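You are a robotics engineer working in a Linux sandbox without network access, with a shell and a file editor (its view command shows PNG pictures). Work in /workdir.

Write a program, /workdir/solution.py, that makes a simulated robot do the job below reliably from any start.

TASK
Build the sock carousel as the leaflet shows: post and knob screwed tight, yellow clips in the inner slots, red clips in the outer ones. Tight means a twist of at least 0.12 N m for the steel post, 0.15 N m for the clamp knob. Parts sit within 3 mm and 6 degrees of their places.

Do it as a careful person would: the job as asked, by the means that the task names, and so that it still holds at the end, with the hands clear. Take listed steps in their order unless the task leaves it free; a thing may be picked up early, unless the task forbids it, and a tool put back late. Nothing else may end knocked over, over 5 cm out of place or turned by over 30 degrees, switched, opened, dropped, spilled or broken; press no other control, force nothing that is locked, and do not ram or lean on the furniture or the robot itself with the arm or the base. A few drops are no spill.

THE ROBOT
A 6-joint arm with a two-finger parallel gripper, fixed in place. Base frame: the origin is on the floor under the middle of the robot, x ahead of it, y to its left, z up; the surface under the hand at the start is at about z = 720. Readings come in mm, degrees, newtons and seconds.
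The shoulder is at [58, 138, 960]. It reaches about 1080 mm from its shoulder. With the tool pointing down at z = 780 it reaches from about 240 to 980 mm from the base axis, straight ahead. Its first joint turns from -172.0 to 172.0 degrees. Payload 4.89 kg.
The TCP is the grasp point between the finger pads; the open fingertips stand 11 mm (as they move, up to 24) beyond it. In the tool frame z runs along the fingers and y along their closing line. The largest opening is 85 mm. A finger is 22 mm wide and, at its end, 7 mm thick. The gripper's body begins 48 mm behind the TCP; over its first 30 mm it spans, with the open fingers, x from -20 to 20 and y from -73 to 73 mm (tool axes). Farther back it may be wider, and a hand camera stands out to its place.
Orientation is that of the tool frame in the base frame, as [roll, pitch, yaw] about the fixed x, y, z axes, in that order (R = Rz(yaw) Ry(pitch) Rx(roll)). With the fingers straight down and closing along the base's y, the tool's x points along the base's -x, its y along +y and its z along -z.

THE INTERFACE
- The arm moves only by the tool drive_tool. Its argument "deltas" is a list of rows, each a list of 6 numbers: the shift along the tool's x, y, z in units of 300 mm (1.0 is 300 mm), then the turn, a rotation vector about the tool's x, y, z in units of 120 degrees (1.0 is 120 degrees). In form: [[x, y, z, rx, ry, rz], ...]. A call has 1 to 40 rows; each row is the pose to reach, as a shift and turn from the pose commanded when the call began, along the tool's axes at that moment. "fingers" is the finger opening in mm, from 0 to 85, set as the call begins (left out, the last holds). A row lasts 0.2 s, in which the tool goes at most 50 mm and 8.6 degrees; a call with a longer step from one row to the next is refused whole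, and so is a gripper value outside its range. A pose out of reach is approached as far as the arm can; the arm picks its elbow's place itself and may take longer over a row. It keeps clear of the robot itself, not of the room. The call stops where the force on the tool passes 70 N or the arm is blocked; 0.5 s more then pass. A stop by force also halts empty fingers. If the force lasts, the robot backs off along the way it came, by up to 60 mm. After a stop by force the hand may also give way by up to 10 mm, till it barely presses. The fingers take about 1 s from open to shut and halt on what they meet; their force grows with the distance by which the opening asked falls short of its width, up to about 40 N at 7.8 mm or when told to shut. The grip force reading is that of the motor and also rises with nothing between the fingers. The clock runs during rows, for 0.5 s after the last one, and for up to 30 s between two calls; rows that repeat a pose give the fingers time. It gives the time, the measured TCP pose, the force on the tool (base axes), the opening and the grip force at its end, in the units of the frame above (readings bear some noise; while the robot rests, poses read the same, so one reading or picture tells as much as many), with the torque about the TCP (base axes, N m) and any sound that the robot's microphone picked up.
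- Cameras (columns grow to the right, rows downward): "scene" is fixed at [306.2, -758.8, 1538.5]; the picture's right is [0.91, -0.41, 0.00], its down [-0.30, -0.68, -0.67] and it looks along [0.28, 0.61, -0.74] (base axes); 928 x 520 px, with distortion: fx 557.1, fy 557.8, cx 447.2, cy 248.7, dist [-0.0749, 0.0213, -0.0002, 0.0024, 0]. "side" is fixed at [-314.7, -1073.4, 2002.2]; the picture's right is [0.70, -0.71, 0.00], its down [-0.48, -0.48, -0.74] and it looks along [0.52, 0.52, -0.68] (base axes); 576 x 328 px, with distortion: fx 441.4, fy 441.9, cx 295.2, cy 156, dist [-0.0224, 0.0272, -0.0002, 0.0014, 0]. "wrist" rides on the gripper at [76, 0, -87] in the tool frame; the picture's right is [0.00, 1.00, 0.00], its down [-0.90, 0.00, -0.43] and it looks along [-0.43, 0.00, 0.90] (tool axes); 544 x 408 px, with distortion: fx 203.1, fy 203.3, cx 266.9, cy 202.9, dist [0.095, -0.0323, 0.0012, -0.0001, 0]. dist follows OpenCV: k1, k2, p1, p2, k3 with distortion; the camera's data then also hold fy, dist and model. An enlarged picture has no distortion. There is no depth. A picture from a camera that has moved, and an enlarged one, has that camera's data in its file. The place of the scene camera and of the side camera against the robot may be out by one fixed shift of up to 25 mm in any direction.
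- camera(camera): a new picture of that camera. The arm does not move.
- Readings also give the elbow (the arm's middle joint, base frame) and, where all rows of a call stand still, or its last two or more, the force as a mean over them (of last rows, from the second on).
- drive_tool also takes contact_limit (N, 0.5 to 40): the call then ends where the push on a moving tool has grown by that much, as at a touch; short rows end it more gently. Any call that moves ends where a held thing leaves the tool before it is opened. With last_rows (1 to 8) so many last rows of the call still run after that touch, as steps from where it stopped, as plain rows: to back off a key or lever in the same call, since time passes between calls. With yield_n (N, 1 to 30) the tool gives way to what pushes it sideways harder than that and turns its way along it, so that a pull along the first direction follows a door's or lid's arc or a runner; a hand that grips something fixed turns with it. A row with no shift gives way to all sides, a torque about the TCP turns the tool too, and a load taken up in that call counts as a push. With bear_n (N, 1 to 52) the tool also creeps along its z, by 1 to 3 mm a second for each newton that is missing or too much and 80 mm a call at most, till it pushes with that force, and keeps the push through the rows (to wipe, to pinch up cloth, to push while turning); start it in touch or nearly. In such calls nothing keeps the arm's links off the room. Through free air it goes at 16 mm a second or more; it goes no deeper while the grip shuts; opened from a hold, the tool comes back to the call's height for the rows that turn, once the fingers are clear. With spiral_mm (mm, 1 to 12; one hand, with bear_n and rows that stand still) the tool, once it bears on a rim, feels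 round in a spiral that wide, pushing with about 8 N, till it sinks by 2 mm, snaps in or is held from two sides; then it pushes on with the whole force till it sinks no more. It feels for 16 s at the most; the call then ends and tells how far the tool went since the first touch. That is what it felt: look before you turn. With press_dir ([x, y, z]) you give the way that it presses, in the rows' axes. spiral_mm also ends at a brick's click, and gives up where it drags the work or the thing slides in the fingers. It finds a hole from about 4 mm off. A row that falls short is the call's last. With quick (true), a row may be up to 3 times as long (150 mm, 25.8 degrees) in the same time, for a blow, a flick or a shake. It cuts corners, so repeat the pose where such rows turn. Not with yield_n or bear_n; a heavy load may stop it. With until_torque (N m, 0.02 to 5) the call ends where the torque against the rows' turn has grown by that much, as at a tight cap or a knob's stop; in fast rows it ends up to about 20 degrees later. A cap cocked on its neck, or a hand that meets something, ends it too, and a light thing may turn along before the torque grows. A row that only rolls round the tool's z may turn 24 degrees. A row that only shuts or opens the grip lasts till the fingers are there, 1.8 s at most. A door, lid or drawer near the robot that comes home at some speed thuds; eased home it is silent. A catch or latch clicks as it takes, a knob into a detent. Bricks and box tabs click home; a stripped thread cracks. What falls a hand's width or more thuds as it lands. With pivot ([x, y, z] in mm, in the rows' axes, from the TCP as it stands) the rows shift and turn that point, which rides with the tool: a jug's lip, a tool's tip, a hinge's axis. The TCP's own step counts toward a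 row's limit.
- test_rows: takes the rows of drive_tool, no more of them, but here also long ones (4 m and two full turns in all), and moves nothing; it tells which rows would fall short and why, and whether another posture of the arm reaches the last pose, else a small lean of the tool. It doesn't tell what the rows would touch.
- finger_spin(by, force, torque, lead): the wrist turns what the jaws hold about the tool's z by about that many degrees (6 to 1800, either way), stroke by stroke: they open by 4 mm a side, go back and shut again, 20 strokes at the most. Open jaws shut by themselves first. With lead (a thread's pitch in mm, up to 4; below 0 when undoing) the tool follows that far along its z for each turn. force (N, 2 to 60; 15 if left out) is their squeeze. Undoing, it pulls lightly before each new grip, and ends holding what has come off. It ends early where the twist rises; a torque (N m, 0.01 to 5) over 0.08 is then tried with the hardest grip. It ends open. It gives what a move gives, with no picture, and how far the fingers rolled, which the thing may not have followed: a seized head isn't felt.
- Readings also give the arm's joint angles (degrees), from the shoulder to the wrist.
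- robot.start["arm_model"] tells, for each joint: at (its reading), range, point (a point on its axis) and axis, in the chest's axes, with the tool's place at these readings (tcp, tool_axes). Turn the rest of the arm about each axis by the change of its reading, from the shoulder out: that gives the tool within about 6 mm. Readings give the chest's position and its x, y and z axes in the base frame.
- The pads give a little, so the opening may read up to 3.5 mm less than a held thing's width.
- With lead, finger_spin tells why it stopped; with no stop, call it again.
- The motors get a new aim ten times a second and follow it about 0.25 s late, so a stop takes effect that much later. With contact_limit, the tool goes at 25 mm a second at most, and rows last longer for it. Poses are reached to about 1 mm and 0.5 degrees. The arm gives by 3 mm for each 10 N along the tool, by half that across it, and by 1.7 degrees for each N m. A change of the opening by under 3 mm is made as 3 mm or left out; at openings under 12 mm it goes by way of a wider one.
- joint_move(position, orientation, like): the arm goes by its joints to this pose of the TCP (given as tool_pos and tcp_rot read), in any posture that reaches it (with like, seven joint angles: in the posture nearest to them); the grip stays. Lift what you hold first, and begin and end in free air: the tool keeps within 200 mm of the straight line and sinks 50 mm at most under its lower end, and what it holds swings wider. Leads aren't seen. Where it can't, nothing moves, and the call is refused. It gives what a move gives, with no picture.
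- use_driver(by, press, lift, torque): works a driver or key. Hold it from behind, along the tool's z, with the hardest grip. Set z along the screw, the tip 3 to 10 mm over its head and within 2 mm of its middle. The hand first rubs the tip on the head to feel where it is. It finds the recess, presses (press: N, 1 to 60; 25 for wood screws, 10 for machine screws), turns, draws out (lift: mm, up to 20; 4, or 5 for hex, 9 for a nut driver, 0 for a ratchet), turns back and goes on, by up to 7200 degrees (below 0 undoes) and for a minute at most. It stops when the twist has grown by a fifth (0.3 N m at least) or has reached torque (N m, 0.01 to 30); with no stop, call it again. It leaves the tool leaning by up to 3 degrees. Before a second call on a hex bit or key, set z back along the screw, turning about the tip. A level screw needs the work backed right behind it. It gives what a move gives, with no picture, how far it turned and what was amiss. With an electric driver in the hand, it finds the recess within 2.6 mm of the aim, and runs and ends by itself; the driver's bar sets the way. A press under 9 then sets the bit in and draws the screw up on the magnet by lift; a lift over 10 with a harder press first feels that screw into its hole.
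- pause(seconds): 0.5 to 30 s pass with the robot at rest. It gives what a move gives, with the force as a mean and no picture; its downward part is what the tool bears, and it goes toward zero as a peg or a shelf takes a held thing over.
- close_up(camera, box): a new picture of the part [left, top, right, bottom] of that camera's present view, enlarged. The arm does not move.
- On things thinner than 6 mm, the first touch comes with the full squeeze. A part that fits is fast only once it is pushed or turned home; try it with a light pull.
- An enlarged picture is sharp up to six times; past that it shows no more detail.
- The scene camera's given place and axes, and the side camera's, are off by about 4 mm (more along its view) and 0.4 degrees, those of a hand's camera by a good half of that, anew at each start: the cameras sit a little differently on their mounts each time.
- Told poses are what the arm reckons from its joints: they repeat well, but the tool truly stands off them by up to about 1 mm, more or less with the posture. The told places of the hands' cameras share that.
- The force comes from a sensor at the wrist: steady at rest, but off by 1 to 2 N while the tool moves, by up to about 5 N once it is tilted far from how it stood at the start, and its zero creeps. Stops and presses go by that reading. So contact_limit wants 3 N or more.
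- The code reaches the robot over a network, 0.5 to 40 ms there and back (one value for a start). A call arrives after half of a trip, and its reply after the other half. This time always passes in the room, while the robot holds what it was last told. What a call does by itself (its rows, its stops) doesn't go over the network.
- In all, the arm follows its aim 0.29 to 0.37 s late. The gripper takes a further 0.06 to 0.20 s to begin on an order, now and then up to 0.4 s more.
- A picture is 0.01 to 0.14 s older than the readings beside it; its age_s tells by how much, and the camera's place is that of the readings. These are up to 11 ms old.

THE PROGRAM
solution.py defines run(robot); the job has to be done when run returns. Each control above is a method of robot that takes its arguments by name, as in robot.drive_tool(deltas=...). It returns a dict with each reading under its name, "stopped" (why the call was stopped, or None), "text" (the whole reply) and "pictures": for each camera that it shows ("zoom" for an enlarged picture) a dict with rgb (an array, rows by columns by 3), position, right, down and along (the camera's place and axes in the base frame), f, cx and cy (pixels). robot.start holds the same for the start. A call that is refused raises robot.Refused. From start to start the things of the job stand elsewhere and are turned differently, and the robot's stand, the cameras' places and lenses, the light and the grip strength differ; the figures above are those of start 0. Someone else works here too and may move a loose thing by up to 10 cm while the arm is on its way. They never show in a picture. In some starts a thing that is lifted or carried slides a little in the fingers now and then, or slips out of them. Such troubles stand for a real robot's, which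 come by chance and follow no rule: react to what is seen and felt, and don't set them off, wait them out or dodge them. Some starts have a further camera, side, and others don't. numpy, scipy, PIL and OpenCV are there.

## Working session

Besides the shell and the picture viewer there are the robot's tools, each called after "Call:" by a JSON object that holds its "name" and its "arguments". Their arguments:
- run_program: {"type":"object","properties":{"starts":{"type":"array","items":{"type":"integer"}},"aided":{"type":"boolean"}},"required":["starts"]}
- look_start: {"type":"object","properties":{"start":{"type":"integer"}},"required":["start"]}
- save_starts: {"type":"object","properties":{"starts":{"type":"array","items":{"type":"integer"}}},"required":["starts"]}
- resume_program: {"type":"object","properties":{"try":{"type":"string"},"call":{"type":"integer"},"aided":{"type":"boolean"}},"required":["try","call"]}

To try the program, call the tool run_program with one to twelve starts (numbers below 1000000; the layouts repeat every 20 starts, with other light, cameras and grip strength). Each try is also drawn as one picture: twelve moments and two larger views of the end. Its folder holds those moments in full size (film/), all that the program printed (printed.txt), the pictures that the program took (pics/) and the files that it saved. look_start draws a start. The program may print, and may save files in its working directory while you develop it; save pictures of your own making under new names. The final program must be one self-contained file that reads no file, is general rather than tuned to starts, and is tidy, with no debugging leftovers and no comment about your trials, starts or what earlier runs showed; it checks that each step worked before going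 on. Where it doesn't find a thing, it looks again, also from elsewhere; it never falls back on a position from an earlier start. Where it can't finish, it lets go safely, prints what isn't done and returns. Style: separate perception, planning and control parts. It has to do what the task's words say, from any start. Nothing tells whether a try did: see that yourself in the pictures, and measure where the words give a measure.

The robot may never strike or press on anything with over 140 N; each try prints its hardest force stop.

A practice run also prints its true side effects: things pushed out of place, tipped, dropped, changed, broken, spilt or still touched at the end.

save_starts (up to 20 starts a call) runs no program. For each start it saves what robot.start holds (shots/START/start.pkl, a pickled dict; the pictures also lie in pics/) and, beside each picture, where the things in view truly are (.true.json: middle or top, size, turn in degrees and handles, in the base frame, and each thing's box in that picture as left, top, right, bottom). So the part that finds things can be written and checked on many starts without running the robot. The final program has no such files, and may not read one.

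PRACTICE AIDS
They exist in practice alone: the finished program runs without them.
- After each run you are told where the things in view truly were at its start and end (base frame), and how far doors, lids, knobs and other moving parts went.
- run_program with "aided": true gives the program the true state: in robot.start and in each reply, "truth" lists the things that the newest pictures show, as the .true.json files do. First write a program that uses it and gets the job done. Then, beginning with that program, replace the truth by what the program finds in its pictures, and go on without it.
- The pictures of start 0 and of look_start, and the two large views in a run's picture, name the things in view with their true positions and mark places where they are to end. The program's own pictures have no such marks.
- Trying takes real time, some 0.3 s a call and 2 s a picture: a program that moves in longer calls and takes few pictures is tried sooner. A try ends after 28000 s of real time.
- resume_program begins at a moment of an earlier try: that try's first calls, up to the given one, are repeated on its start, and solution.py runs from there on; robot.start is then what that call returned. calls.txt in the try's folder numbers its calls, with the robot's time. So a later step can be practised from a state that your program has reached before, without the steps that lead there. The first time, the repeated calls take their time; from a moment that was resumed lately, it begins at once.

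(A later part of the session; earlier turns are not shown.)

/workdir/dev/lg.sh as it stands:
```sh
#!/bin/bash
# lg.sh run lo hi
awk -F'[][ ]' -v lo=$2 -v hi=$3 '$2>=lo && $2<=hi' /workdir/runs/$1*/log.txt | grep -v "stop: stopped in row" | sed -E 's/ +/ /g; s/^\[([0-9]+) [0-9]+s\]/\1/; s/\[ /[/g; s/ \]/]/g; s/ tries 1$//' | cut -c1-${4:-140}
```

Call:
{"name": "run_program", "arguments": {"starts": [61,67,50,51,52,53,54,55]}}

```text
start 61: the program ran to its end; ended at 1112 s after 590 calls; force stops 0; side effects: none; picture: runs/020_start61/film.png
truly, at the start (base frame, mm): carousel foot middle [861.0, -129.0, 738.0], turned -79.0 degrees; pocketed hub middle [701.0, -94.0, 736.0], turned 54.0 degrees; white carousel arm middle [628.0, 335.0, 730.0], turned 80.0 degrees; white carousel arm middle [674.0, 175.0, 743.0], turned -118.0 degrees; white carousel arm middle [797.0, 21.0, 726.0], turned -177.0 degrees; white carousel arm middle [770.0, 186.0, 742.0], turned -108.0 degrees; white carousel arm middle [1021.0, 114.0, 726.0], turned -156.0 degrees; round hub cover middle [607.0, -309.0, 725.0], turned 54.0 degrees; yellow sock clip middle [691.0, -274.0, 764.0], turned -98.0 degrees; yellow sock clip middle [741.0, -281.0, 764.0], turned -98.0 degrees; yellow sock clip middle [790.0, -288.0, 764.0], turned -98.0 degrees; yellow sock clip middle [840.0, -295.0, 764.0], turned -98.0 degrees; yellow sock clip middle [889.0, -302.0, 764.0], turned -98.0 degrees; red sock clip middle [598.0, -429.0, 764.0], turned -81.0 degrees; red sock clip middle [647.0, -422.0, 764.0], turned -81.0 degrees; red sock clip middle [697.0, -414.0, 764.0], turned -81.0 degrees
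truly, at the end (base frame, mm): carousel foot middle [662.0, 391.0, 738.0], turned -68.0 degrees; pocketed hub middle [662.0, 391.0, 880.0], turned 45.0 degrees; white carousel arm middle [599.0, 454.0, 888.0], turned 135.0 degrees; white carousel arm middle [676.0, 304.0, 888.0], turned -81.0 degrees; white carousel arm middle [584.0, 350.0, 888.0], turned -152.0 degrees; white carousel arm middle [749.0, 378.0, 888.0], turned -9.0 degrees; white carousel arm middle [702.0, 470.0, 888.0], turned 63.0 degrees; round hub cover middle [663.0, 391.0, 911.0], turned 89.0 degrees; yellow sock clip middle [700.0, 466.0, 880.0], turned 64.0 degrees; yellow sock clip middle [601.0, 452.0, 880.0], turned 136.0 degrees; yellow sock clip middle [587.0, 353.0, 880.0], turned -153.0 degrees; yellow sock clip middle [675.0, 308.0, 880.0], turned -81.0 degrees; yellow sock clip middle [746.0, 378.0, 880.0], turned 171.0 degrees; red sock clip middle [685.0, 254.0, 880.0], turned -81.0 degrees; red sock clip middle [706.0, -71.0, 727.0], turned -112.0 degrees; red sock clip middle [724.0, 517.0, 880.0], turned 64.0 degrees
[406] SOUND heard: thud
[407] Trying again, since the red clip has left the fingers.
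[449] Trying again, since the red clip is not where it was.
[487] Trying again, since no red clip can be picked up.
[501] Trying again, since no red clip can be picked up.
[523] Trying again, since no red clip can be picked up.
[545] Trying again, since no red clip can be picked up.
[567] Trying again, since no red clip can be picked up.
[589] Trying again, since no red clip can be picked up.
[590] Not done: fit the red clip (1), check the carousel (1)

start 67: the program ran to its end; ended at 735 s after 391 calls; force stops 0; side effects: none; picture: runs/020_start67/film.png
truly, at the start (base frame, mm): carousel foot middle [691.0, -170.0, 738.0], turned 81.0 degrees; pocketed hub middle [711.0, -30.0, 736.0], turned 159.0 degrees; white carousel arm middle [589.0, 36.0, 738.0], turned -93.0 degrees; white carousel arm middle [468.0, 114.0, 742.0], turned -87.0 degrees; white carousel arm middle [389.0, 58.0, 736.0], turned 126.0 degrees; white carousel arm middle [510.0, -84.0, 726.0], turned -68.0 degrees; white carousel arm middle [771.0, 202.0, 726.0], turned -53.0 degrees; round hub cover middle [685.0, -375.0, 725.0], turned -11.0 degrees; yellow sock clip middle [398.0, -351.0, 764.0], turned -90.0 degrees; yellow sock clip middle [448.0, -351.0, 764.0], turned -90.0 degrees; yellow sock clip middle [498.0, -351.0, 764.0], turned -90.0 degrees; yellow sock clip middle [548.0, -352.0, 764.0], turned -90.0 degrees; yellow sock clip middle [598.0, -352.0, 764.0], turned -90.0 degrees; red sock clip middle [516.0, -460.0, 764.0], turned -87.0 degrees; red sock clip middle [566.0, -457.0, 764.0], turned -87.0 degrees; red sock clip middle [616.0, -454.0, 764.0], turned -87.0 degrees
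truly, at the end (base frame, mm): carousel foot middle [691.0, -170.0, 738.0], turned 80.0 degrees; pocketed hub middle [691.0, -169.0, 880.0], turned 174.0 degrees; white carousel arm middle [750.0, -104.0, 888.0], turned 48.0 degrees; white carousel arm middle [681.0, -257.0, 888.0], turned -96.0 degrees; white carousel arm middle [647.0, -93.0, 888.0], turned 120.0 degrees; white carousel arm middle [772.0, -206.0, 888.0], turned -24.0 degrees; white carousel arm middle [604.0, -188.0, 888.0], turned -168.0 degrees; round hub cover middle [692.0, -169.0, 911.0], turned 19.0 degrees; yellow sock clip middle [748.0, -106.0, 880.0], turned 48.0 degrees; yellow sock clip middle [682.0, -254.0, 880.0], turned -96.0 degrees; yellow sock clip middle [607.0, -187.0, 880.0], turned 12.0 degrees; yellow sock clip middle [769.0, -204.0, 880.0], turned -24.0 degrees; yellow sock clip middle [649.0, -96.0, 880.0], turned -60.0 degrees; red sock clip middle [785.0, -65.0, 880.0], turned 48.0 degrees; red sock clip middle [676.0, -309.0, 880.0], turned -96.0 degrees; red sock clip middle [553.0, -198.0, 880.0], turned 12.0 degrees
[391] The carousel is built.

start 50: the program ran to its end; ended at 1079 s after 578 calls; force stops 0; side effects: none; picture: runs/020_start50/film.png
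truly, at the start (base frame, mm): carousel foot middle [750.0, -122.0, 738.0], turned 117.0 degrees; pocketed hub middle [587.0, -103.0, 736.0], turned 145.0 degrees; white carousel arm middle [509.0, 376.0, 726.0], turned -80.0 degrees; white carousel arm middle [630.0, 291.0, 736.0], turned 116.0 degrees; white carousel arm middle [794.0, 79.0, 726.0], turned -27.0 degrees; white carousel arm middle [584.0, 57.0, 726.0], turned 162.0 degrees; white carousel arm middle [881.0, 171.0, 726.0], turned -167.0 degrees; round hub cover middle [433.0, -215.0, 725.0], turned 136.0 degrees; yellow sock clip middle [457.0, -321.0, 764.0], turned -88.0 degrees; yellow sock clip middle [507.0, -319.0, 764.0], turned -88.0 degrees; yellow sock clip middle [557.0, -318.0, 764.0], turned -88.0 degrees; yellow sock clip middle [607.0, -316.0, 764.0], turned -88.0 degrees; yellow sock clip middle [657.0, -314.0, 764.0], turned -88.0 degrees; red sock clip middle [498.0, -385.0, 764.0], turned -89.0 degrees; red sock clip middle [548.0, -384.0, 764.0], turned -89.0 degrees; red sock clip middle [598.0, -383.0, 764.0], turned -89.0 degrees
truly, at the end (base frame, mm): carousel foot middle [722.0, -76.0, 738.0], turned 119.0 degrees; pocketed hub middle [722.0, -75.0, 880.0], turned -179.0 degrees; white carousel arm middle [724.0, -164.0, 888.0], turned -89.0 degrees; white carousel arm middle [772.0, -3.0, 888.0], turned 55.0 degrees; white carousel arm middle [807.0, -101.0, 888.0], turned -17.0 degrees; white carousel arm middle [668.0, -5.0, 888.0], turned 128.0 degrees; white carousel arm middle [638.0, -105.0, 888.0], turned -161.0 degrees; round hub cover middle [722.0, -76.0, 911.0], turned -179.0 degrees; yellow sock clip middle [770.0, -6.0, 880.0], turned 55.0 degrees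; yellow sock clip middle [723.0, -161.0, 880.0], turned -89.0 degrees; yellow sock clip middle [642.0, -103.0, 880.0], turned 19.0 degrees; yellow sock clip middle [670.0, -8.0, 880.0], turned -52.0 degrees; yellow sock clip middle [804.0, -100.0, 880.0], turned -17.0 degrees; red sock clip middle [856.0, -116.0, 880.0], turned -17.0 degrees; red sock clip middle [802.0, 39.0, 880.0], turned 55.0 degrees; red sock clip middle [725.0, -215.0, 880.0], turned -89.0 degrees
[38] SOUND heard: thud
[39] Trying again, since the post has left the fingers.
[56] Trying again, since the post is not where it was.
[78] Trying again, since no post can be picked up.
[111] Trying again, since the foot is not where it was.
[253] Trying again, since the arm has left the fingers.
[292] Trying again, since the arm has left the fingers.
[321] Trying again, since the hub is not where it was.
[578] The carousel is built.

start 51: the program ran to its end; ended at 753 s after 391 calls; force stops 0; side effects: none; picture: runs/020_start51/film.png
truly, at the start (base frame, mm): carousel foot middle [889.0, -158.0, 738.0], turned -94.0 degrees; pocketed hub middle [612.0, -161.0, 736.0], turned 58.0 degrees; white carousel arm middle [616.0, 129.0, 740.0], turned 51.0 degrees; white carousel arm middle [729.0, 133.0, 742.0], turned -99.0 degrees; white carousel arm middle [963.0, 95.0, 729.0], turned -13.0 degrees; white carousel arm middle [733.0, -224.0, 726.0], turned 130.0 degrees; white carousel arm middle [660.0, -35.0, 726.0], turned 169.0 degrees; round hub cover middle [849.0, -311.0, 725.0], turned -165.0 degrees; yellow sock clip middle [670.0, -405.0, 764.0], turned -93.0 degrees; yellow sock clip middle [720.0, -407.0, 764.0], turned -93.0 degrees; yellow sock clip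 middle [770.0, -409.0, 764.0], turned -93.0 degrees; yellow sock clip middle [820.0, -411.0, 764.0], turned -93.0 degrees; yellow sock clip middle [870.0, -414.0, 764.0], turned -93.0 degrees; red sock clip middle [583.0, -486.0, 764.0], turned -89.0 degrees; red sock clip middle [633.0, -485.0, 764.0], turned -89.0 degrees; red sock clip middle [683.0, -485.0, 764.0], turned -89.0 degrees
truly, at the end (base frame, mm): carousel foot middle [811.0, -91.0, 738.0], turned -94.0 degrees; pocketed hub middle [810.0, -91.0, 880.0], turned 39.0 degrees; white carousel arm middle [728.0, -123.0, 888.0], turned -159.0 degrees; white carousel arm middle [815.0, -179.0, 888.0], turned -87.0 degrees; white carousel arm middle [858.0, -16.0, 888.0], turned 57.0 degrees; white carousel arm middle [896.0, -114.0, 888.0], turned -15.0 degrees; white carousel arm middle [755.0, -22.0, 888.0], turned 129.0 degrees; round hub cover middle [811.0, -91.0, 911.0], turned -140.0 degrees; yellow sock clip middle [856.0, -19.0, 880.0], turned 57.0 degrees; yellow sock clip middle [815.0, -176.0, 880.0], turned -87.0 degrees; yellow sock clip middle [757.0, -25.0, 880.0], turned -51.0 degrees; yellow sock clip middle [892.0, -113.0, 880.0], turned -15.0 degrees; yellow sock clip middle [731.0, -121.0, 880.0], turned 21.0 degrees; red sock clip middle [945.0, -126.0, 880.0], turned -15.0 degrees; red sock clip middle [886.0, 27.0, 880.0], turned 58.0 degrees; red sock clip middle [818.0, -231.0, 880.0], turned -87.0 degrees
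[391] The carousel is built.

start 52: the program ran to its end; ended at 763 s after 398 calls; force stops 0; side effects: none; picture: runs/020_start52/film.png
truly, at the start (base frame, mm): carousel foot middle [664.0, -207.0, 738.0], turned 90.0 degrees; pocketed hub middle [584.0, 45.0, 736.0], turned -1.0 degrees; white carousel arm middle [811.0, 242.0, 726.0], turned 95.0 degrees; white carousel arm middle [570.0, 262.0, 742.0], turned -74.0 degrees; white carousel arm middle [752.0, -36.0, 726.0], turned 48.0 degrees; white carousel arm middle [659.0, 154.0, 738.0], turned -76.0 degrees; white carousel arm middle [725.0, 325.0, 734.0], turned 110.0 degrees; round hub cover middle [812.0, -330.0, 725.0], turned 115.0 degrees; yellow sock clip middle [526.0, -322.0, 764.0], turned -92.0 degrees; yellow sock clip middle [576.0, -324.0, 764.0], turned -92.0 degrees; yellow sock clip middle [626.0, -326.0, 764.0], turned -92.0 degrees; yellow sock clip middle [676.0, -328.0, 764.0], turned -92.0 degrees; yellow sock clip middle [726.0, -329.0, 764.0], turned -92.0 degrees; red sock clip middle [521.0, -392.0, 764.0], turned -90.0 degrees; red sock clip middle [571.0, -392.0, 764.0], turned -90.0 degrees; red sock clip middle [621.0, -392.0, 764.0], turned -90.0 degrees
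truly, at the end (base frame, mm): carousel foot middle [691.0, -74.0, 738.0], turned 90.0 degrees; pocketed hub middle [691.0, -74.0, 880.0], turned -49.0 degrees; white carousel arm middle [758.0, -15.0, 888.0], turned 41.0 degrees; white carousel arm middle [656.0, 7.0, 888.0], turned 114.0 degrees; white carousel arm middle [768.0, -119.0, 888.0], turned -31.0 degrees; white carousel arm middle [672.0, -160.0, 888.0], turned -103.0 degrees; white carousel arm middle [604.0, -82.0, 888.0], turned -175.0 degrees; round hub cover middle [692.0, -74.0, 911.0], turned 113.0 degrees; yellow sock clip middle [658.0, 4.0, 880.0], turned 113.0 degrees; yellow sock clip middle [674.0, -157.0, 880.0], turned -102.0 degrees; yellow sock clip middle [755.0, -18.0, 880.0], turned -138.0 degrees; yellow sock clip middle [607.0, -82.0, 880.0], turned -175.0 degrees; yellow sock clip middle [766.0, -118.0, 880.0], turned 149.0 degrees; red sock clip middle [661.0, -210.0, 880.0], turned -102.0 degrees; red sock clip middle [635.0, 55.0, 880.0], turned -66.0 degrees; red sock clip middle [796.0, 18.0, 880.0], turned 41.0 degrees
[398] The carousel is built.

start 53: the program ran to its end; ended at 788 s after 404 calls; force stops 0; side effects: none; picture: runs/020_start53/film.png
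truly, at the start (base frame, mm): carousel foot middle [683.0, -144.0, 738.0], turned 93.0 degrees; pocketed hub middle [821.0, -239.0, 736.0], turned 22.0 degrees; white carousel arm middle [562.0, 86.0, 726.0], turned -75.0 degrees; white carousel arm middle [634.0, 63.0, 726.0], turned 98.0 degrees; white carousel arm middle [789.0, 172.0, 742.0], turned -96.0 degrees; white carousel arm middle [971.0, 114.0, 729.0], turned -5.0 degrees; white carousel arm middle [937.0, 248.0, 730.0], turned 59.0 degrees; round hub cover middle [819.0, 20.0, 725.0], turned -164.0 degrees; yellow sock clip middle [683.0, -343.0, 764.0], turned -95.0 degrees; yellow sock clip middle [733.0, -347.0, 764.0], turned -95.0 degrees; yellow sock clip middle [783.0, -352.0, 764.0], turned -95.0 degrees; yellow sock clip middle [833.0, -356.0, 764.0], turned -95.0 degrees; yellow sock clip middle [883.0, -361.0, 764.0], turned -95.0 degrees; red sock clip middle [571.0, -443.0, 764.0], turned -89.0 degrees; red sock clip middle [621.0, -442.0, 764.0], turned -89.0 degrees; red sock clip middle [671.0, -442.0, 764.0], turned -89.0 degrees
truly, at the end (base frame, mm): carousel foot middle [681.0, -142.0, 738.0], turned 89.0 degrees; pocketed hub middle [680.0, -142.0, 880.0], turned 27.0 degrees; white carousel arm middle [743.0, -80.0, 888.0], turned 45.0 degrees; white carousel arm middle [759.0, -183.0, 888.0], turned -27.0 degrees; white carousel arm middle [666.0, -229.0, 888.0], turned -99.0 degrees; white carousel arm middle [593.0, -156.0, 888.0], turned -171.0 degrees; white carousel arm middle [640.0, -63.0, 888.0], turned 117.0 degrees; round hub cover middle [680.0, -142.0, 911.0], turned -75.0 degrees; yellow sock clip middle [755.0, -181.0, 880.0], turned 152.0 degrees;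 yellow sock clip middle [596.0, -155.0, 880.0], turned 9.0 degrees; yellow sock clip middle [642.0, -67.0, 880.0], turned -63.0 degrees; yellow sock clip middle [740.0, -82.0, 880.0], turned 45.0 degrees; yellow sock clip middle [666.0, -225.0, 880.0], turned -99.0 degrees; red sock clip middle [658.0, -281.0, 880.0], turned -99.0 degrees; red sock clip middle [616.0, -17.0, 880.0], turned -63.0 degrees; red sock clip middle [804.0, -205.0, 880.0], turned -27.0 degrees
[404] The carousel is built.

start 54: the program ran to its end; ended at 793 s after 413 calls; force stops 0; side effects: none; picture: runs/020_start54/film.png
truly, at the start (base frame, mm): carousel foot middle [814.0, -178.0, 738.0], turned 76.0 degrees; pocketed hub middle [635.0, -197.0, 736.0], turned -7.0 degrees; white carousel arm middle [460.0, 159.0, 726.0], turned -74.0 degrees; white carousel arm middle [600.0, 46.0, 726.0], turned 176.0 degrees; white carousel arm middle [789.0, 25.0, 726.0], turned -129.0 degrees; white carousel arm middle [601.0, 195.0, 737.0], turned -93.0 degrees; white carousel arm middle [784.0, 244.0, 726.0], turned 106.0 degrees; round hub cover middle [504.0, -531.0, 725.0], turned -46.0 degrees; yellow sock clip middle [530.0, -375.0, 764.0], turned -90.0 degrees; yellow sock clip middle [580.0, -375.0, 764.0], turned -90.0 degrees; yellow sock clip middle [630.0, -375.0, 764.0], turned -90.0 degrees; yellow sock clip middle [680.0, -375.0, 764.0], turned -90.0 degrees; yellow sock clip middle [730.0, -375.0, 764.0], turned -90.0 degrees; red sock clip middle [530.0, -450.0, 764.0], turned -90.0 degrees; red sock clip middle [580.0, -450.0, 764.0], turned -90.0 degrees; red sock clip middle [630.0, -450.0, 764.0], turned -90.0 degrees
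truly, at the end (base frame, mm): carousel foot middle [766.0, -150.0, 738.0], turned 76.0 degrees; pocketed hub middle [766.0, -149.0, 880.0], turned 29.0 degrees; white carousel arm middle [679.0, -167.0, 888.0], turned -169.0 degrees; white carousel arm middle [722.0, -72.0, 888.0], turned 120.0 degrees; white carousel arm middle [846.0, -186.0, 888.0], turned -25.0 degrees; white carousel arm middle [826.0, -84.0, 888.0], turned 47.0 degrees; white carousel arm middle [756.0, -237.0, 888.0], turned -97.0 degrees; round hub cover middle [766.0, -149.0, 911.0], turned -9.0 degrees; yellow sock clip middle [757.0, -233.0, 880.0], turned -97.0 degrees; yellow sock clip middle [823.0, -87.0, 880.0], turned 48.0 degrees; yellow sock clip middle [724.0, -76.0, 880.0], turned -60.0 degrees; yellow sock clip middle [683.0, -165.0, 880.0], turned 11.0 degrees; yellow sock clip middle [843.0, -184.0, 880.0], turned 155.0 degrees; red sock clip middle [893.0, -208.0, 880.0], turned -24.0 degrees; red sock clip middle [749.0, -288.0, 880.0], turned -97.0 degrees; red sock clip middle [860.0, -46.0, 880.0], turned 48.0 degrees
[413] The carousel is built.

start 55: the program ran to its end; ended at 985 s after 517 calls; force stops 0; side effects: none; picture: runs/020_start55/film.png
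truly, at the start (base frame, mm): carousel foot middle [849.0, -219.0, 738.0], turned 90.0 degrees; pocketed hub middle [784.0, 21.0, 736.0], turned 56.0 degrees; white carousel arm middle [477.0, 100.0, 726.0], turned -75.0 degrees; white carousel arm middle [806.0, 207.0, 743.0], turned -169.0 degrees; white carousel arm middle [615.0, -4.0, 726.0], turned 82.0 degrees; white carousel arm middle [789.0, -90.0, 726.0], turned -161.0 degrees; white carousel arm middle [535.0, 275.0, 730.0], turned 105.0 degrees; round hub cover middle [694.0, -248.0, 725.0], turned -162.0 degrees; yellow sock clip middle [545.0, -347.0, 764.0], turned -86.0 degrees; yellow sock clip middle [595.0, -343.0, 764.0], turned -86.0 degrees; yellow sock clip middle [644.0, -340.0, 764.0], turned -86.0 degrees; yellow sock clip middle [694.0, -336.0, 764.0], turned -86.0 degrees; yellow sock clip middle [744.0, -332.0, 764.0], turned -86.0 degrees; red sock clip middle [486.0, -439.0, 764.0], turned -87.0 degrees; red sock clip middle [536.0, -436.0, 764.0], turned -87.0 degrees; red sock clip middle [585.0, -433.0, 764.0], turned -87.0 degrees
truly, at the end (base frame, mm): carousel foot middle [765.0, -76.0, 738.0], turned 90.0 degrees; pocketed hub middle [765.0, -76.0, 880.0], turned 25.0 degrees; white carousel arm middle [830.0, -17.0, 888.0], turned 43.0 degrees; white carousel arm middle [728.0, 4.0, 888.0], turned 115.0 degrees; white carousel arm middle [677.0, -86.0, 888.0], turned -173.0 degrees; white carousel arm middle [842.0, -120.0, 888.0], turned -29.0 degrees; white carousel arm middle [747.0, -163.0, 888.0], turned -101.0 degrees; round hub cover middle [765.0, -76.0, 911.0], turned 156.0 degrees; yellow sock clip middle [839.0, -117.0, 880.0], turned -29.0 degrees;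 yellow sock clip middle [729.0, 0.0, 880.0], turned -65.0 degrees; yellow sock clip middle [680.0, -86.0, 880.0], turned 6.0 degrees; yellow sock clip middle [748.0, -159.0, 880.0], turned -101.0 degrees; yellow sock clip middle [827.0, -19.0, 880.0], turned -137.0 degrees; red sock clip middle [886.0, -144.0, 880.0], turned -30.0 degrees; red sock clip middle [868.0, 18.0, 880.0], turned 43.0 degrees; red sock clip middle [737.0, -213.0, 880.0], turned -101.0 degrees
[145] Trying again, since the arm has left the fingers.
[204] Trying again, since the fingers did not get hold of the arm.
[517] The carousel is built.
```

```bash
cd /workdir; dev/lg.sh 020_start61 398 501 | grep -v "move err\|find_turn" | head -70
```

```text
399 fitted red clip sup 0.97 n103 shift [-0.1 1.2 -1.] turn [-0.1 0.3 0.3]
399 STEP fit the red clip
399 route red clip [646.8 -422. 789.2] yaw 97.7 tilt 0.0 cost 1.2 at [0. 0. 26.] lean 0/0 j6 36/67 open 32 0.1s
401 loose red clip sup 0.96 n122 shift [0.1 1. 0.1] turn [-0. 0. 0.6]
405 held red clip sup 0.95 n112 shift [-0.5 -0.3 -0.3] turn [0.2 -0.4 -0.]
406 SOUND heard: thud
407 Trying again, since the red clip has left the fingers.
419 stock True {'red clip': 2} 5.3s level 719.2
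419 new red clip [755.6 -107.1 789.2] yaw 126.9 tilt 0.0
419 route red clip [755.6 -107.1 789.2] yaw 126.9 tilt 0.0 None 0.0s
419 route red clip [597. -430. 789.2] yaw -81.9 tilt 0.0 cost 1.2 at [0. 0. 26.] lean 0/0 j6 32/67 open 32 0.1s
421 loose red clip sup 0.97 n120 shift [0.2 0.8 -0.2] turn [-0.1 0. 0.3]
425 held red clip sup 0.93 n130 shift [-0.2 1.5 -0.7] turn [0.3 -0.5 -0.3]
427 held red clip sup 0.92 n99 shift [-0.7 -0.9 0.1] turn [-0.1 0.1 -0.1]
427 fitted arm sup 0.99 n211 shift [0.1 -0.1 -0.1] turn [0. -0. -0.]
432 fitted red clip sup 0.97 n104 shift [0.7 -0.1 -1.2] turn [-0.4 -0.2 0.2]
432 STEP fit the red clip
432 route red clip [755.6 -107.1 789.2] yaw 126.9 tilt 0.0 None 0.0s
432 route red clip [755.6 -107.1 789.2] yaw 126.9 tilt 0.0 None 0.0s
432 CARRY [764.43 -13.93 719.93] -> [615. 60. 719.24] over 0 knob
434 fitted knob sup 0.86 n183 shift [-0.1 0. 0.7] turn [0. 0. 1.6]
444 carried to [614.61 59.46 719.93]
444 route red clip [755.6 -107.1 789.2] yaw 126.9 tilt 0.0 cost 1.0 at [0. 0. 26.] lean 0/0 j6 33/4 open 32 0.1s
446 loose red clip sup 0.00 n106 shift [0. 0. 0.] turn [-0. 0. 45.] tries 5
448 anyhow red clip sup 0.00 n218 shift [0. 0. 0.] turn [0. 0. 0.] tries 10
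449 Trying again, since the red clip is not where it was.
461 stock False {} 4.9s level 719.2
461 stock False {} 5.8s level 719.2
473 stock True {'red clip': 1} 7.0s level 719.2
473 new red clip [729.3 -81.1 727.8] yaw 67.8 tilt 86.5
473 route red clip [729.3 -81.1 727.8] yaw 67.8 tilt 86.5 None 0.1s
475 loose red clip sup 0.83 n232 shift [0.4 0.4 -1.1] turn [0.1 -0.9 0.3] tries 5
475 route red clip [729.7 -80.5 727.] yaw 68.1 tilt 85.7 None 0.1s
475 CARRY [614.61 59.46 719.93] -> [660. 390. 719.24] over 30 knob
477 fitted knob sup 0.87 n179 shift [-0.6 -0.1 0.7] turn [0. 0. 4.2]
487 carried to [661.52 390.73 719.93]
487 route red clip [729.7 -80.5 727.] yaw 68.1 tilt 85.7 None 0.0s
487 Trying again, since no red clip can be picked up.
499 stock True {'red clip': 1} 4.4s level 719.2
499 route red clip [730.2 -81.4 726.9] yaw 68.1 tilt 85.7 None 0.0s
501 loose red clip sup 0.84 n196 shift [-0.8 1. -0.1] turn [-0.3 -0.4 -0.1] tries 5
501 route red clip [729.4 -80.5 727.1] yaw 68.0 tilt 85.2 None 0.0s
501 route red clip [729.4 -80.5 727.1] yaw 68.0 tilt 85.2 None 0.0s
501 Trying again, since no red clip can be picked up.
```

```bash
cd /workdir && dev/lg.sh 020_start50 36 135 | grep -v "move err\|find_turn\|roll asked" | head -60
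```

```text
37 held post sup 0.91 n131 shift [-0.6 1.8 0.3] turn [0.7 0.4 -0.]
38 SOUND heard: thud
39 Trying again, since the post has left the fingers.
51 stock True {'hub': 1, 'arm': 5, 'cover': 1, 'knob': 1, 'yellow clip': 5, 'red clip': 5, 'post': 1} 4.6s level 719.1
51 new post [560.4 -487.3 724.] yaw 0.0 tilt 0.0
51 route post [560.4 -487.3 724.] yaw 0.0 tilt 0.0 cost 0.0 at [0. 0. 162.] lean 0/0 j6 5/0 open 22 0.0s
53 loose post's top sup 0.00 n135 shift [0. 0. 0.] turn [0. 0. 0.] tries 2
55 anyhow post's top sup 0.01 n244 shift [-1.1 -1.8 -5.5] turn [-7.2 -0.9 -0.1] tries 4
56 Trying again, since the post is not where it was.
68 stock False {'hub': 1, 'arm': 5, 'cover': 1, 'knob': 1, 'yellow clip': 5, 'red clip': 5} 4.4s level 719.1
68 stock True {'hub': 1, 'arm': 5, 'cover': 1, 'knob': 1, 'yellow clip': 5, 'red clip': 5, 'post': 1} 6.0s level 719.1
68 new post [710.5 -177.4 763.3] yaw 121.9 tilt 96.6
68 route post [710.5 -177.4 763.3] yaw 121.9 tilt 96.6 cost 15.1 at [0. 16. 104.] lean 22/75 j6 135/21 open 36 0.1s
70 loose lying post's bright stripe sup 0.49 n161 shift [0.4 -1.9 -0.7] turn [-0.1 0.1 0.2] tries 2
72 anyhow lying post's bright stripe sup 0.75 n251 shift [-2.7 -0.9 -22.6] turn [4.3 -5.7 -0.3] tries 6
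73 route post [707.6 -180.4 728.8] yaw 121.9 tilt 89.6 None 0.1s
75 loose lying post's bright stripe sup 0.75 n144 shift [3.1 1.8 0.2] turn [-0. 0. 0.7] tries 2
77 anyhow lying post's bright stripe sup 0.79 n315 shift [0.7 0.5 1.3] turn [-0.8 -0.3 -0.1] tries 6
78 route post [711.9 -178.9 730.7] yaw 122.5 tilt 89.8 None 0.2s
78 route post [711.9 -178.9 730.7] yaw 122.5 tilt 89.8 None 0.2s
78 Trying again, since no post can be picked up.
90 stock True {'hub': 1, 'arm': 5, 'cover': 1, 'knob': 1, 'yellow clip': 5, 'red clip': 5, 'post': 1} 4.3s level 719.1
91 UNSEEN post's top sup 0.00 n0 shift [0. 0. 0.] turn [0. 0. 0.] tries 4
93 UNSEEN post's top sup 0.00 n144 shift [0. 0. 0.] turn [0. 0. 0.] tries 3
95 UNSEEN post's top sup 0.04 n144 shift [1.3 -2.3 0.1] turn [0.8 0.4 0.] tries 3
95 route post [715.3 -179.3 731.] yaw 123.0 tilt 89.9 None 0.2s
97 loose lying post's bright stripe sup 0.71 n200 shift [-0.1 0.1 0.3] turn [-0.3 0.4 -0.1] tries 2
99 anyhow lying post's bright stripe sup 0.68 n399 shift [-0.1 0.1 0.4] turn [-4.4 -2.4 -0.3] tries 6
100 route post [714.8 -178.6 733.] yaw 122.7 tilt 90.9 cost 17.2 at [-5. 20. 106.] lean 19/75 j6 129/21 open 36 0.1s
102 loose lying post's bright stripe sup 0.73 n140 shift [-1.2 0.1 -0.4] turn [0.1 -0.1 -0.6] tries 2
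104 anyhow lying post's bright stripe sup 0.71 n287 shift [0.2 0.3 -0.3] turn [-0.3 0.3 -0.] tries 6
109 held post sup 0.87 n214 shift [0.1 -0.8 -1.8] turn [0.1 -0.9 -0.]
109 WAIT shifted [0. 0. 0.] lean 74
111 held post sup 0.89 n173 shift [-1.3 -1.9 0.2] turn [0.2 0. 0.1]
111 UNSEEN foot sup 0.00 n0 shift [0. 0. 0.] turn [0. 0. 0.] tries 4
111 Trying again, since the foot is not where it was.
113 held post sup 0.95 n211 shift [-0.2 -0.6 -0.2] turn [-0.1 -0.2 0.4]
130 stock True {'hub': 1, 'arm': 5, 'cover': 1, 'knob': 1, 'yellow clip': 5, 'red clip': 5, 'post': 1} 3.4s level 719.1
131 UNSEEN post's top sup 0.00 n0 shift [0. 0. 0.] turn [0. 0. 0.] tries 4
133 UNSEEN post's top sup 0.00 n144 shift [0. 0. 0.] turn [0. 0. 0.] tries 3
135 UNSEEN post's top sup 0.00 n139 shift [0. 0. 0.] turn [0. 0. 0.] tries 3
135 route post [539.1 -224.1 719.] yaw -90.1 tilt 0.6 cost 0.0 at [0. 0. 162.] lean 1/0 j6 6/-0 open 22 0.0s
```

```bash
cd /workdir && ls && wc -l src/* && cat build.sh && cat src/a_geometry.py src/b_parts.py
```

```text
__pycache__
build.sh
dev
exp
pics
runs
shots
solution.py
src
src_017
start0
   173 src/a_geometry.py
   165 src/b_parts.py
   430 src/c_perception.py
   489 src/d_planning.py
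   175 src/e_control.py
   263 src/f_scout.py
   315 src/g_job.py
  2010 total
#!/bin/bash
# build.sh final | build.sh dev [resume.pkl] [stop-text] [experiment.py]
cd /workdir
if [ "$1" = final ]; then cat src/*.py > solution.py
else { cat src/*.py dev/harness.py; echo "RESUME='${2:+/workdir/$2}'; STOP='$3'; EXPERIMENT=None"; [ -n "$4" ] && cat "$4"; } > solution.py; fi
python3 -m py_compile solution.py && wc -l solution.py
"""Builds the sock carousel: post, hub, five arms, cover, knob, yellow clips, red clips.

Parts: geometry and part models, perception, planning, control, and the job itself.
Lengths are in mm, angles in degrees, forces in N.
"""
import collections
import contextlib
import functools
import itertools

import cv2
import numpy as np
from scipy import ndimage
from scipy.spatial import ConvexHull, cKDTree
from scipy.spatial.transform import Rotation

# ======================================================================================
# Geometry
# ======================================================================================
X, Y, Z = np.eye(3)


def unit(v):
    return np.asarray(v, float) / max(np.linalg.norm(v), 1e-9)


def wrap(angle, period=360.0):
    return (angle + period / 2) % period - period / 2


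def bearing(v):
    return float(np.degrees(np.arctan2(v[1], v[0])))


def heading(angle):
    return np.array([np.cos(np.radians(angle)), np.sin(np.radians(angle)), 0.0])


def angle_between(a, b):
    return float(np.degrees(np.arccos(np.clip(unit(a) @ unit(b), -1, 1))))


def rotation(vector):
    return cv2.Rodrigues(np.radians(np.asarray(vector, float)))[0]


def rotation_vector(matrix):
    return Rotation.from_matrix(matrix).as_rotvec(degrees=True)


class Pose:
    """A rigid transform."""

    def __init__(self, p=(0, 0, 0), R=None):
        self.p = np.array(p, float)
        self.R = np.eye(3) if R is None else np.array(R, float)

    def __matmul__(self, other):
        return Pose(self.R @ other.p + self.p, self.R @ other.R)

    def __call__(self, points):
        return np.asarray(points, float) @ self.R.T + self.p

    def inv(self):
        return Pose(-self.R.T @ self.p, self.R.T)

    def shifted(self, shift):
        return Pose(self.p + shift, self.R)

    def turned(self, vector, about=None):
        """Turned by a rotation vector in the outer frame, about a point (its own origin by default)."""
        about, turn = self.p if about is None else np.asarray(about, float), rotation(vector)
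        return Pose(about + turn @ (self.p - about), turn @ self.R)

    def towards(self, other, share):
        turn = rotation(share * rotation_vector(other.R @ self.R.T))
        return Pose(self.p + share * (other.p - self.p), turn @ self.R)

    def apart(self, other):
        """Distance and angle to another pose."""
        return np.linalg.norm(other.p - self.p), np.linalg.norm(rotation_vector(other.R @ self.R.T))

    @property
    def yaw(self):
        return bearing(self.R[:, 0])

    @property
    def tilt(self):
        return angle_between(self.R[:, 2], Z)


def upright(p, yaw=0.0):
    return Pose(p, rotation(yaw * Z))


def twist(q):
    return Pose(q[:3], rotation(q[3:6]))


def axes_from(z, y):
    """Right-handed axes with the given z and a y as near as can be to the given one."""
    z = unit(z)
    x = unit(np.cross(y, z))
    return np.column_stack([x, np.cross(z, x), z])


def pointing_down(yaw):
    """Tool axes with the fingers down and the hand camera looking towards the bearing yaw."""
    return rotation(yaw * Z) @ np.diag([-1.0, 1.0, -1.0])


def circle(radius, count=32):
    a = np.linspace(0, 2 * np.pi, count, endpoint=False)
    return radius * np.column_stack([np.cos(a), np.sin(a)])


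def rectangle(x0, x1, y0, y1):
    return np.array([[x0, y0], [x1, y0], [x1, y1], [x0, y1]], float)


def rounded(x0, x1, y0, y1, radius):
    a = np.radians([[180], [270], [0], [90]] + np.linspace(0, 90, 4))
    corners = rectangle(x0 + radius, x1 - radius, y0 + radius, y1 - radius)
    return (corners[:, None] + radius * np.stack([np.cos(a), np.sin(a)], -1)).reshape(-1, 2)


def layers(*levels):
    """The corners of a convex solid, from pairs of an outline and its height."""
    return np.vstack([np.column_stack([outline, np.full(len(outline), z)]) for outline, z in levels])


def box(x0, x1, y0, y1, z0, z1):
    return layers((rectangle(x0, x1, y0, y1), z0), (rectangle(x0, x1, y0, y1), z1))


def lathe(*profile, count=32):
    return layers(*[(circle(radius, count), z) for radius, z in profile])


def ramp(values, low, high):
    """0 at low, 1 at high, linear between."""
    return np.clip((values - low) / (high - low), 0, 1)


def surface(solid, spacing):
    """Points spread over the faces of a convex solid."""
    points = [solid]
    for a, b, c in solid[ConvexHull(solid).simplices]:
        steps = int(2 * max(np.linalg.norm([b - a, c - a, c - b], axis=1)) / spacing) + 1
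        u, v = np.mgrid[:steps + 1, :steps + 1].reshape(2, -1) / steps
        points.append((a + np.outer(u, b - a) + np.outer(v, c - a))[u + v < 1.0001])
    points = np.vstack(points)
    return points[np.unique(np.round(points / spacing), axis=0, return_index=True)[1]]


def box_distance(points, boxes):
    """The least distance from any of the points to any box (rows of low and high corners); below 0 inside."""
    if not len(points):
        return np.inf
    beyond = np.maximum(boxes[:, None, 0] - points, points - boxes[:, None, 1])
    return float((np.linalg.norm(np.maximum(beyond, 0), axis=2) + np.minimum(beyond.max(2), 0)).min())


def behind(eye, points, boxes):
    """Which points are hidden from an eye by any of the boxes."""
    crossings = (boxes[:, :, None] - eye) / (points - eye + 1e-6)
    enter, leave = crossings.min(1).max(2), crossings.max(1).min(2)
    return ((enter < leave) & (enter < 1) & (leave > 0)).any(0)


def segment_distance(points, a, b):
    share = np.clip((points - a) @ (b - a) / ((b - a) @ (b - a)), 0, 1)
    return np.linalg.norm(points - a - np.outer(share, b - a), axis=1)


# ======================================================================================
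# Models of the parts, the things around them, and the hand
# ======================================================================================
TABLE_HEIGHT = 720.0
THREAD_LEAD = 1.25
POST_SEAT, HUB_SEAT, COVER_SEAT, KNOB_SEAT = 24.0, 144.0, 186.0, 196.0     # above the foot's underside
SHAFT_LENGTH, POST_LENGTH = 120.0, 184.0
IN_STAND, IN_RACK = Pose(5 * Z), Pose(70 * Z)                               # how the post and the clips are laid out
RACK_TOP = 34.0                                                             # what is lower is hidden in the rack
INNER_SLOT, OUTER_SLOT = 67.0, 122.0                                        # along an arm, from its peg
POCKETS = [upright(18 * heading(72 * k) + 42 * Z, 72 * k) for k in range(5)]   # the arms' poses on the hub
CAROUSEL_RADIUS = 165.0
PALM = -47.0
HAND_CAMERA = Pose((76, 0, -87), axes_from((-0.4315, 0, 0.9021), (-0.9021, 0, -0.4315)))


def finger_tip(gap):
    """How far the fingertips stand beyond the TCP at this opening."""
    return np.sqrt(57.5 ** 2 - (gap / 2 - 5.7) ** 2) - 33


def finger_boxes(gap):
    half, tip = gap / 2, finger_tip(gap)
    right = np.array([[(-11, half, tip - 8), (11, half + 7.5, tip)],
                      [(-11, half, tip - 40), (11, half + 13.5, tip - 7)],
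                      [(-14, half + 2, tip - 58), (14, half + 24, tip - 38)],
                      [(-19, half + 12, tip - 70), (19, half + 33, tip - 44)]])
    left = right.copy()
    left[:, :, 1] = -right[:, ::-1, 1]
    return np.vstack([right, left])


BODY_BOXES = np.array([[(-20, -66, -95), (20, 66, PALM - 1)],
                       [(-40, -40, -150), (40, 40, -72)],
                       [(-57, -20, -128), (-38, 20, -84)],
                       [(30, -20, -128), (104, 20, -76)]], float)


def behind_hand(points, gap):
    """Which points (in the tool's frame) the hand hides from its own camera."""
    return behind(HAND_CAMERA.p, points, np.vstack([finger_boxes(gap), BODY_BOXES[:1]]) + [[-1.0], [1.0]])


class Shape:
    """A kind of thing: its colour, convex solids, the rims of its blind holes, and how it can rest.

    period is the turn about its own z that leaves it the same (0 for a round thing), trials the turns that
    look alike from afar; rests are rotation vectors from upright, the usual one first.
    """

    def __init__(self, name, colour, solids, rims=(), period=0, trials=(0,), rests=((0, 0, 0),), spacing=4.0):
        self.name, self.colour, self.solids, self.rims = name, colour, solids, rims
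        self.period, self.trials, self.spacing, self.is_round = period, trials, spacing, period < 90
        self.corners = np.vstack(solids)
        self.centre = (self.corners.min(0) + self.corners.max(0)) / 2
        self.radius = np.linalg.norm(self.corners - self.centre, axis=1).max()
        self.boxes = np.array([(solid.min(0), solid.max(0)) for solid in solids])
        self.rests = [self.resting(rotation(vector)) for vector in rests]

    def cloud(self):
        return np.vstack([surface(solid, self.spacing) for solid in self.solids])

    def resting(self, R):
        """Its pose with these axes when it lies on z = 0 with its middle over the origin."""
        middle = R @ self.centre
        return Pose((-middle[0], -middle[1], -(self.corners @ R[2]).min()), R)


def slab(outline, z0, z1, edge):
    """A convex outline drawn out from z0 to z1, with chamfers of the given size."""
    low, high = outline.min(0), outline.max(0)
    inner = (low + high) / 2 + (outline - (low + high) / 2) * (1 - 2 * edge / (high - low))
    return layers((inner, z0), (outline, z0 + edge), (outline, z1 - edge), (inner, z1))


def arm_solids():
    def piece(*outline):
        return slab(np.array(outline, float), -10, 0, 0.4)

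    end = rounded(130.65, 146, -12, 12, 5)[4:12]
    bar = np.array([(22, 5.65), (141, 5.65), (141, 12), (22, 12)])
    return [piece((-5, -6), (12, -6), (12, 6), (-5, 6)),
            piece((10, -6), (22, -12), (58.35, -12), (58.35, 12), (22, 12), (10, 6)),
            piece(*rectangle(75.65, 113.35, -12, 12)), piece((130.65, -12), *end, (130.65, 12)),
            piece(*bar), piece(*bar * (1, -1)),
            layers((rectangle(-5, 5, -5, 5), -9), (rectangle(-5, 5, -5, 5), -35), (rectangle(-4, 4, -4, 4), -36))]


def clip_shape(colour):
    head = slab(rounded(-12.9, 12.9, -8.9, 8.9, 2), 0, 12, 1.35)
    body = layers((rectangle(-8, 8, -5, 5), 1), (rectangle(-8, 8, -5, 5), -54), (rectangle(-4, 4, -5, 5), -64))
    shape = Shape(colour + " clip", colour, [head, body], period=180, trials=(0, 45, 90, 135),
                  rests=[(86.5, 0, 0), (0, 85, 0)])
    shape.rests.insert(0, IN_RACK)
    return shape


ON_SIDE, OVER = (90, 0, 0), (180, 0, 0)
MIRROR = "mirror"       # no colour of its own
FOOT = Shape("foot", "teal", [lathe((72, 0), (72, 11), (70, 13), count=64), lathe((15, 12), (14, 24))])
POST = Shape("post", MIRROR, [lathe((11, 0), (11, SHAFT_LENGTH), count=24),
                              lathe((4, SHAFT_LENGTH), (4, POST_LENGTH - 1), (3, POST_LENGTH), count=16)],
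             [layers((circle(11, 24), SHAFT_LENGTH))], rests=[ON_SIDE])
POST_TOP = Shape("post's top", "white", [lathe((11, SHAFT_LENGTH - 0.5), (11, SHAFT_LENGTH), count=24),
                                         POST.solids[1]])
POST_GLEAM = Shape("lying post's bright stripe", "grey", [solid * (0.72, 0.72, 1) for solid in POST.solids])
POST_TOP.rests, POST_GLEAM.rests = [Pose()], POST.rests
HUB = Shape("hub", "teal", [slab(circle(29, 48), 0, 32, 1)],
            [pocket(layers((rectangle(-5.35, 5.35, -5.35, 5.35), -10))) for pocket in POCKETS]
            + [layers((circle(4.55, 12), 32))], period=72, trials=(0, 18, 36, 54), rests=[(0, 0, 0), OVER, ON_SIDE])
ARM = Shape("arm", "white", arm_solids(), period=360, trials=(0, 180),
            rests=[(0, 10.4, 0), OVER, ON_SIDE, (-90, 0, 0)])
COVER = Shape("cover", "white", [slab(circle(28, 48), 0, 10, 1)], [layers((circle(4.55, 12), 10))])
KNOB = Shape("knob", "teal", [lathe((15.6, 4), (15.6, 17.5), (11, 20.5), (4, 22)), lathe((10, 0), (10, 4))]
             + [lathe((3.7, 3.5), (3.7, 17.2), count=10) + 13.5 * heading(36 * k) for k in range(10)],
             period=36, trials=(0, 18), rests=[(0, 0, 0), OVER, ON_SIDE])
YELLOW_CLIP, RED_CLIP = clip_shape("yellow"), clip_shape("red")
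TRAY = Shape("tray", "wood", [box(-135, 135, -57, 57, 0, 4), box(-135, 135, 53, 61, 0, 30),
                              box(-135, 135, -61, -53, 0, 30)], period=180)
RACK = Shape("rack", "wood", [box(-125, 125, -22.5, 22.5, 0, 32)], period=180, spacing=6)
STAND = Shape("stand", "wood", [box(-35, 35, -35, 35, 0, 28)], period=90, spacing=6)
LEAFLET = Shape("leaflet", "white", [layers((rectangle(0, 195, -215, 215), 0), (rectangle(144, 150, -215, 215), 272))],
                spacing=10)
LEAFLET_SHADE = Shape("ground behind the leaflet", "white", [layers((rectangle(0, 1, -215, 215), 0),
                                                                    (rectangle(700, 701, -480, 480), 1))])
CROWN = Shape("room that the arms will take", "white", [lathe((CAROUSEL_RADIUS, 172), (CAROUSEL_RADIUS, COVER_SEAT))],
              spacing=8)
PARTS = {POST: 1, HUB: 1, ARM: 5, COVER: 1, KNOB: 1, YELLOW_CLIP: 5, RED_CLIP: 5}      # in the leaflet's order
CLIP_SLOTS = {YELLOW_CLIP: INNER_SLOT, RED_CLIP: OUTER_SLOT}
FIXTURES = {TRAY: 1, RACK: 2, STAND: 1}


class Thing:
    """One thing in the room, where it is believed to be."""

    def __init__(self, shape, pose):
        self.shape, self.pose, self.fitted = shape, pose, False

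    @property
    def middle(self):
        return self.pose(self.shape.centre)

    @property
    def top(self):
        return self.pose(self.shape.corners)[:, 2].max()

    @property
    def cloud(self):
        return self.pose(self.shape.cloud)

    @property
    def look(self):
        """The shape by which it is recognised from above."""
        return self.shape if self.shape is not POST else POST_TOP if self.pose.tilt < 30 else POST_GLEAM

    @property
    def marks(self):
        return self.pose(self.look.corners)

    def hides(self, eye, points):
        """Which points lie behind it, seen from an eye."""
        return behind(self.pose.inv()(eye), self.pose.inv()(points), self.shape.boxes)
```

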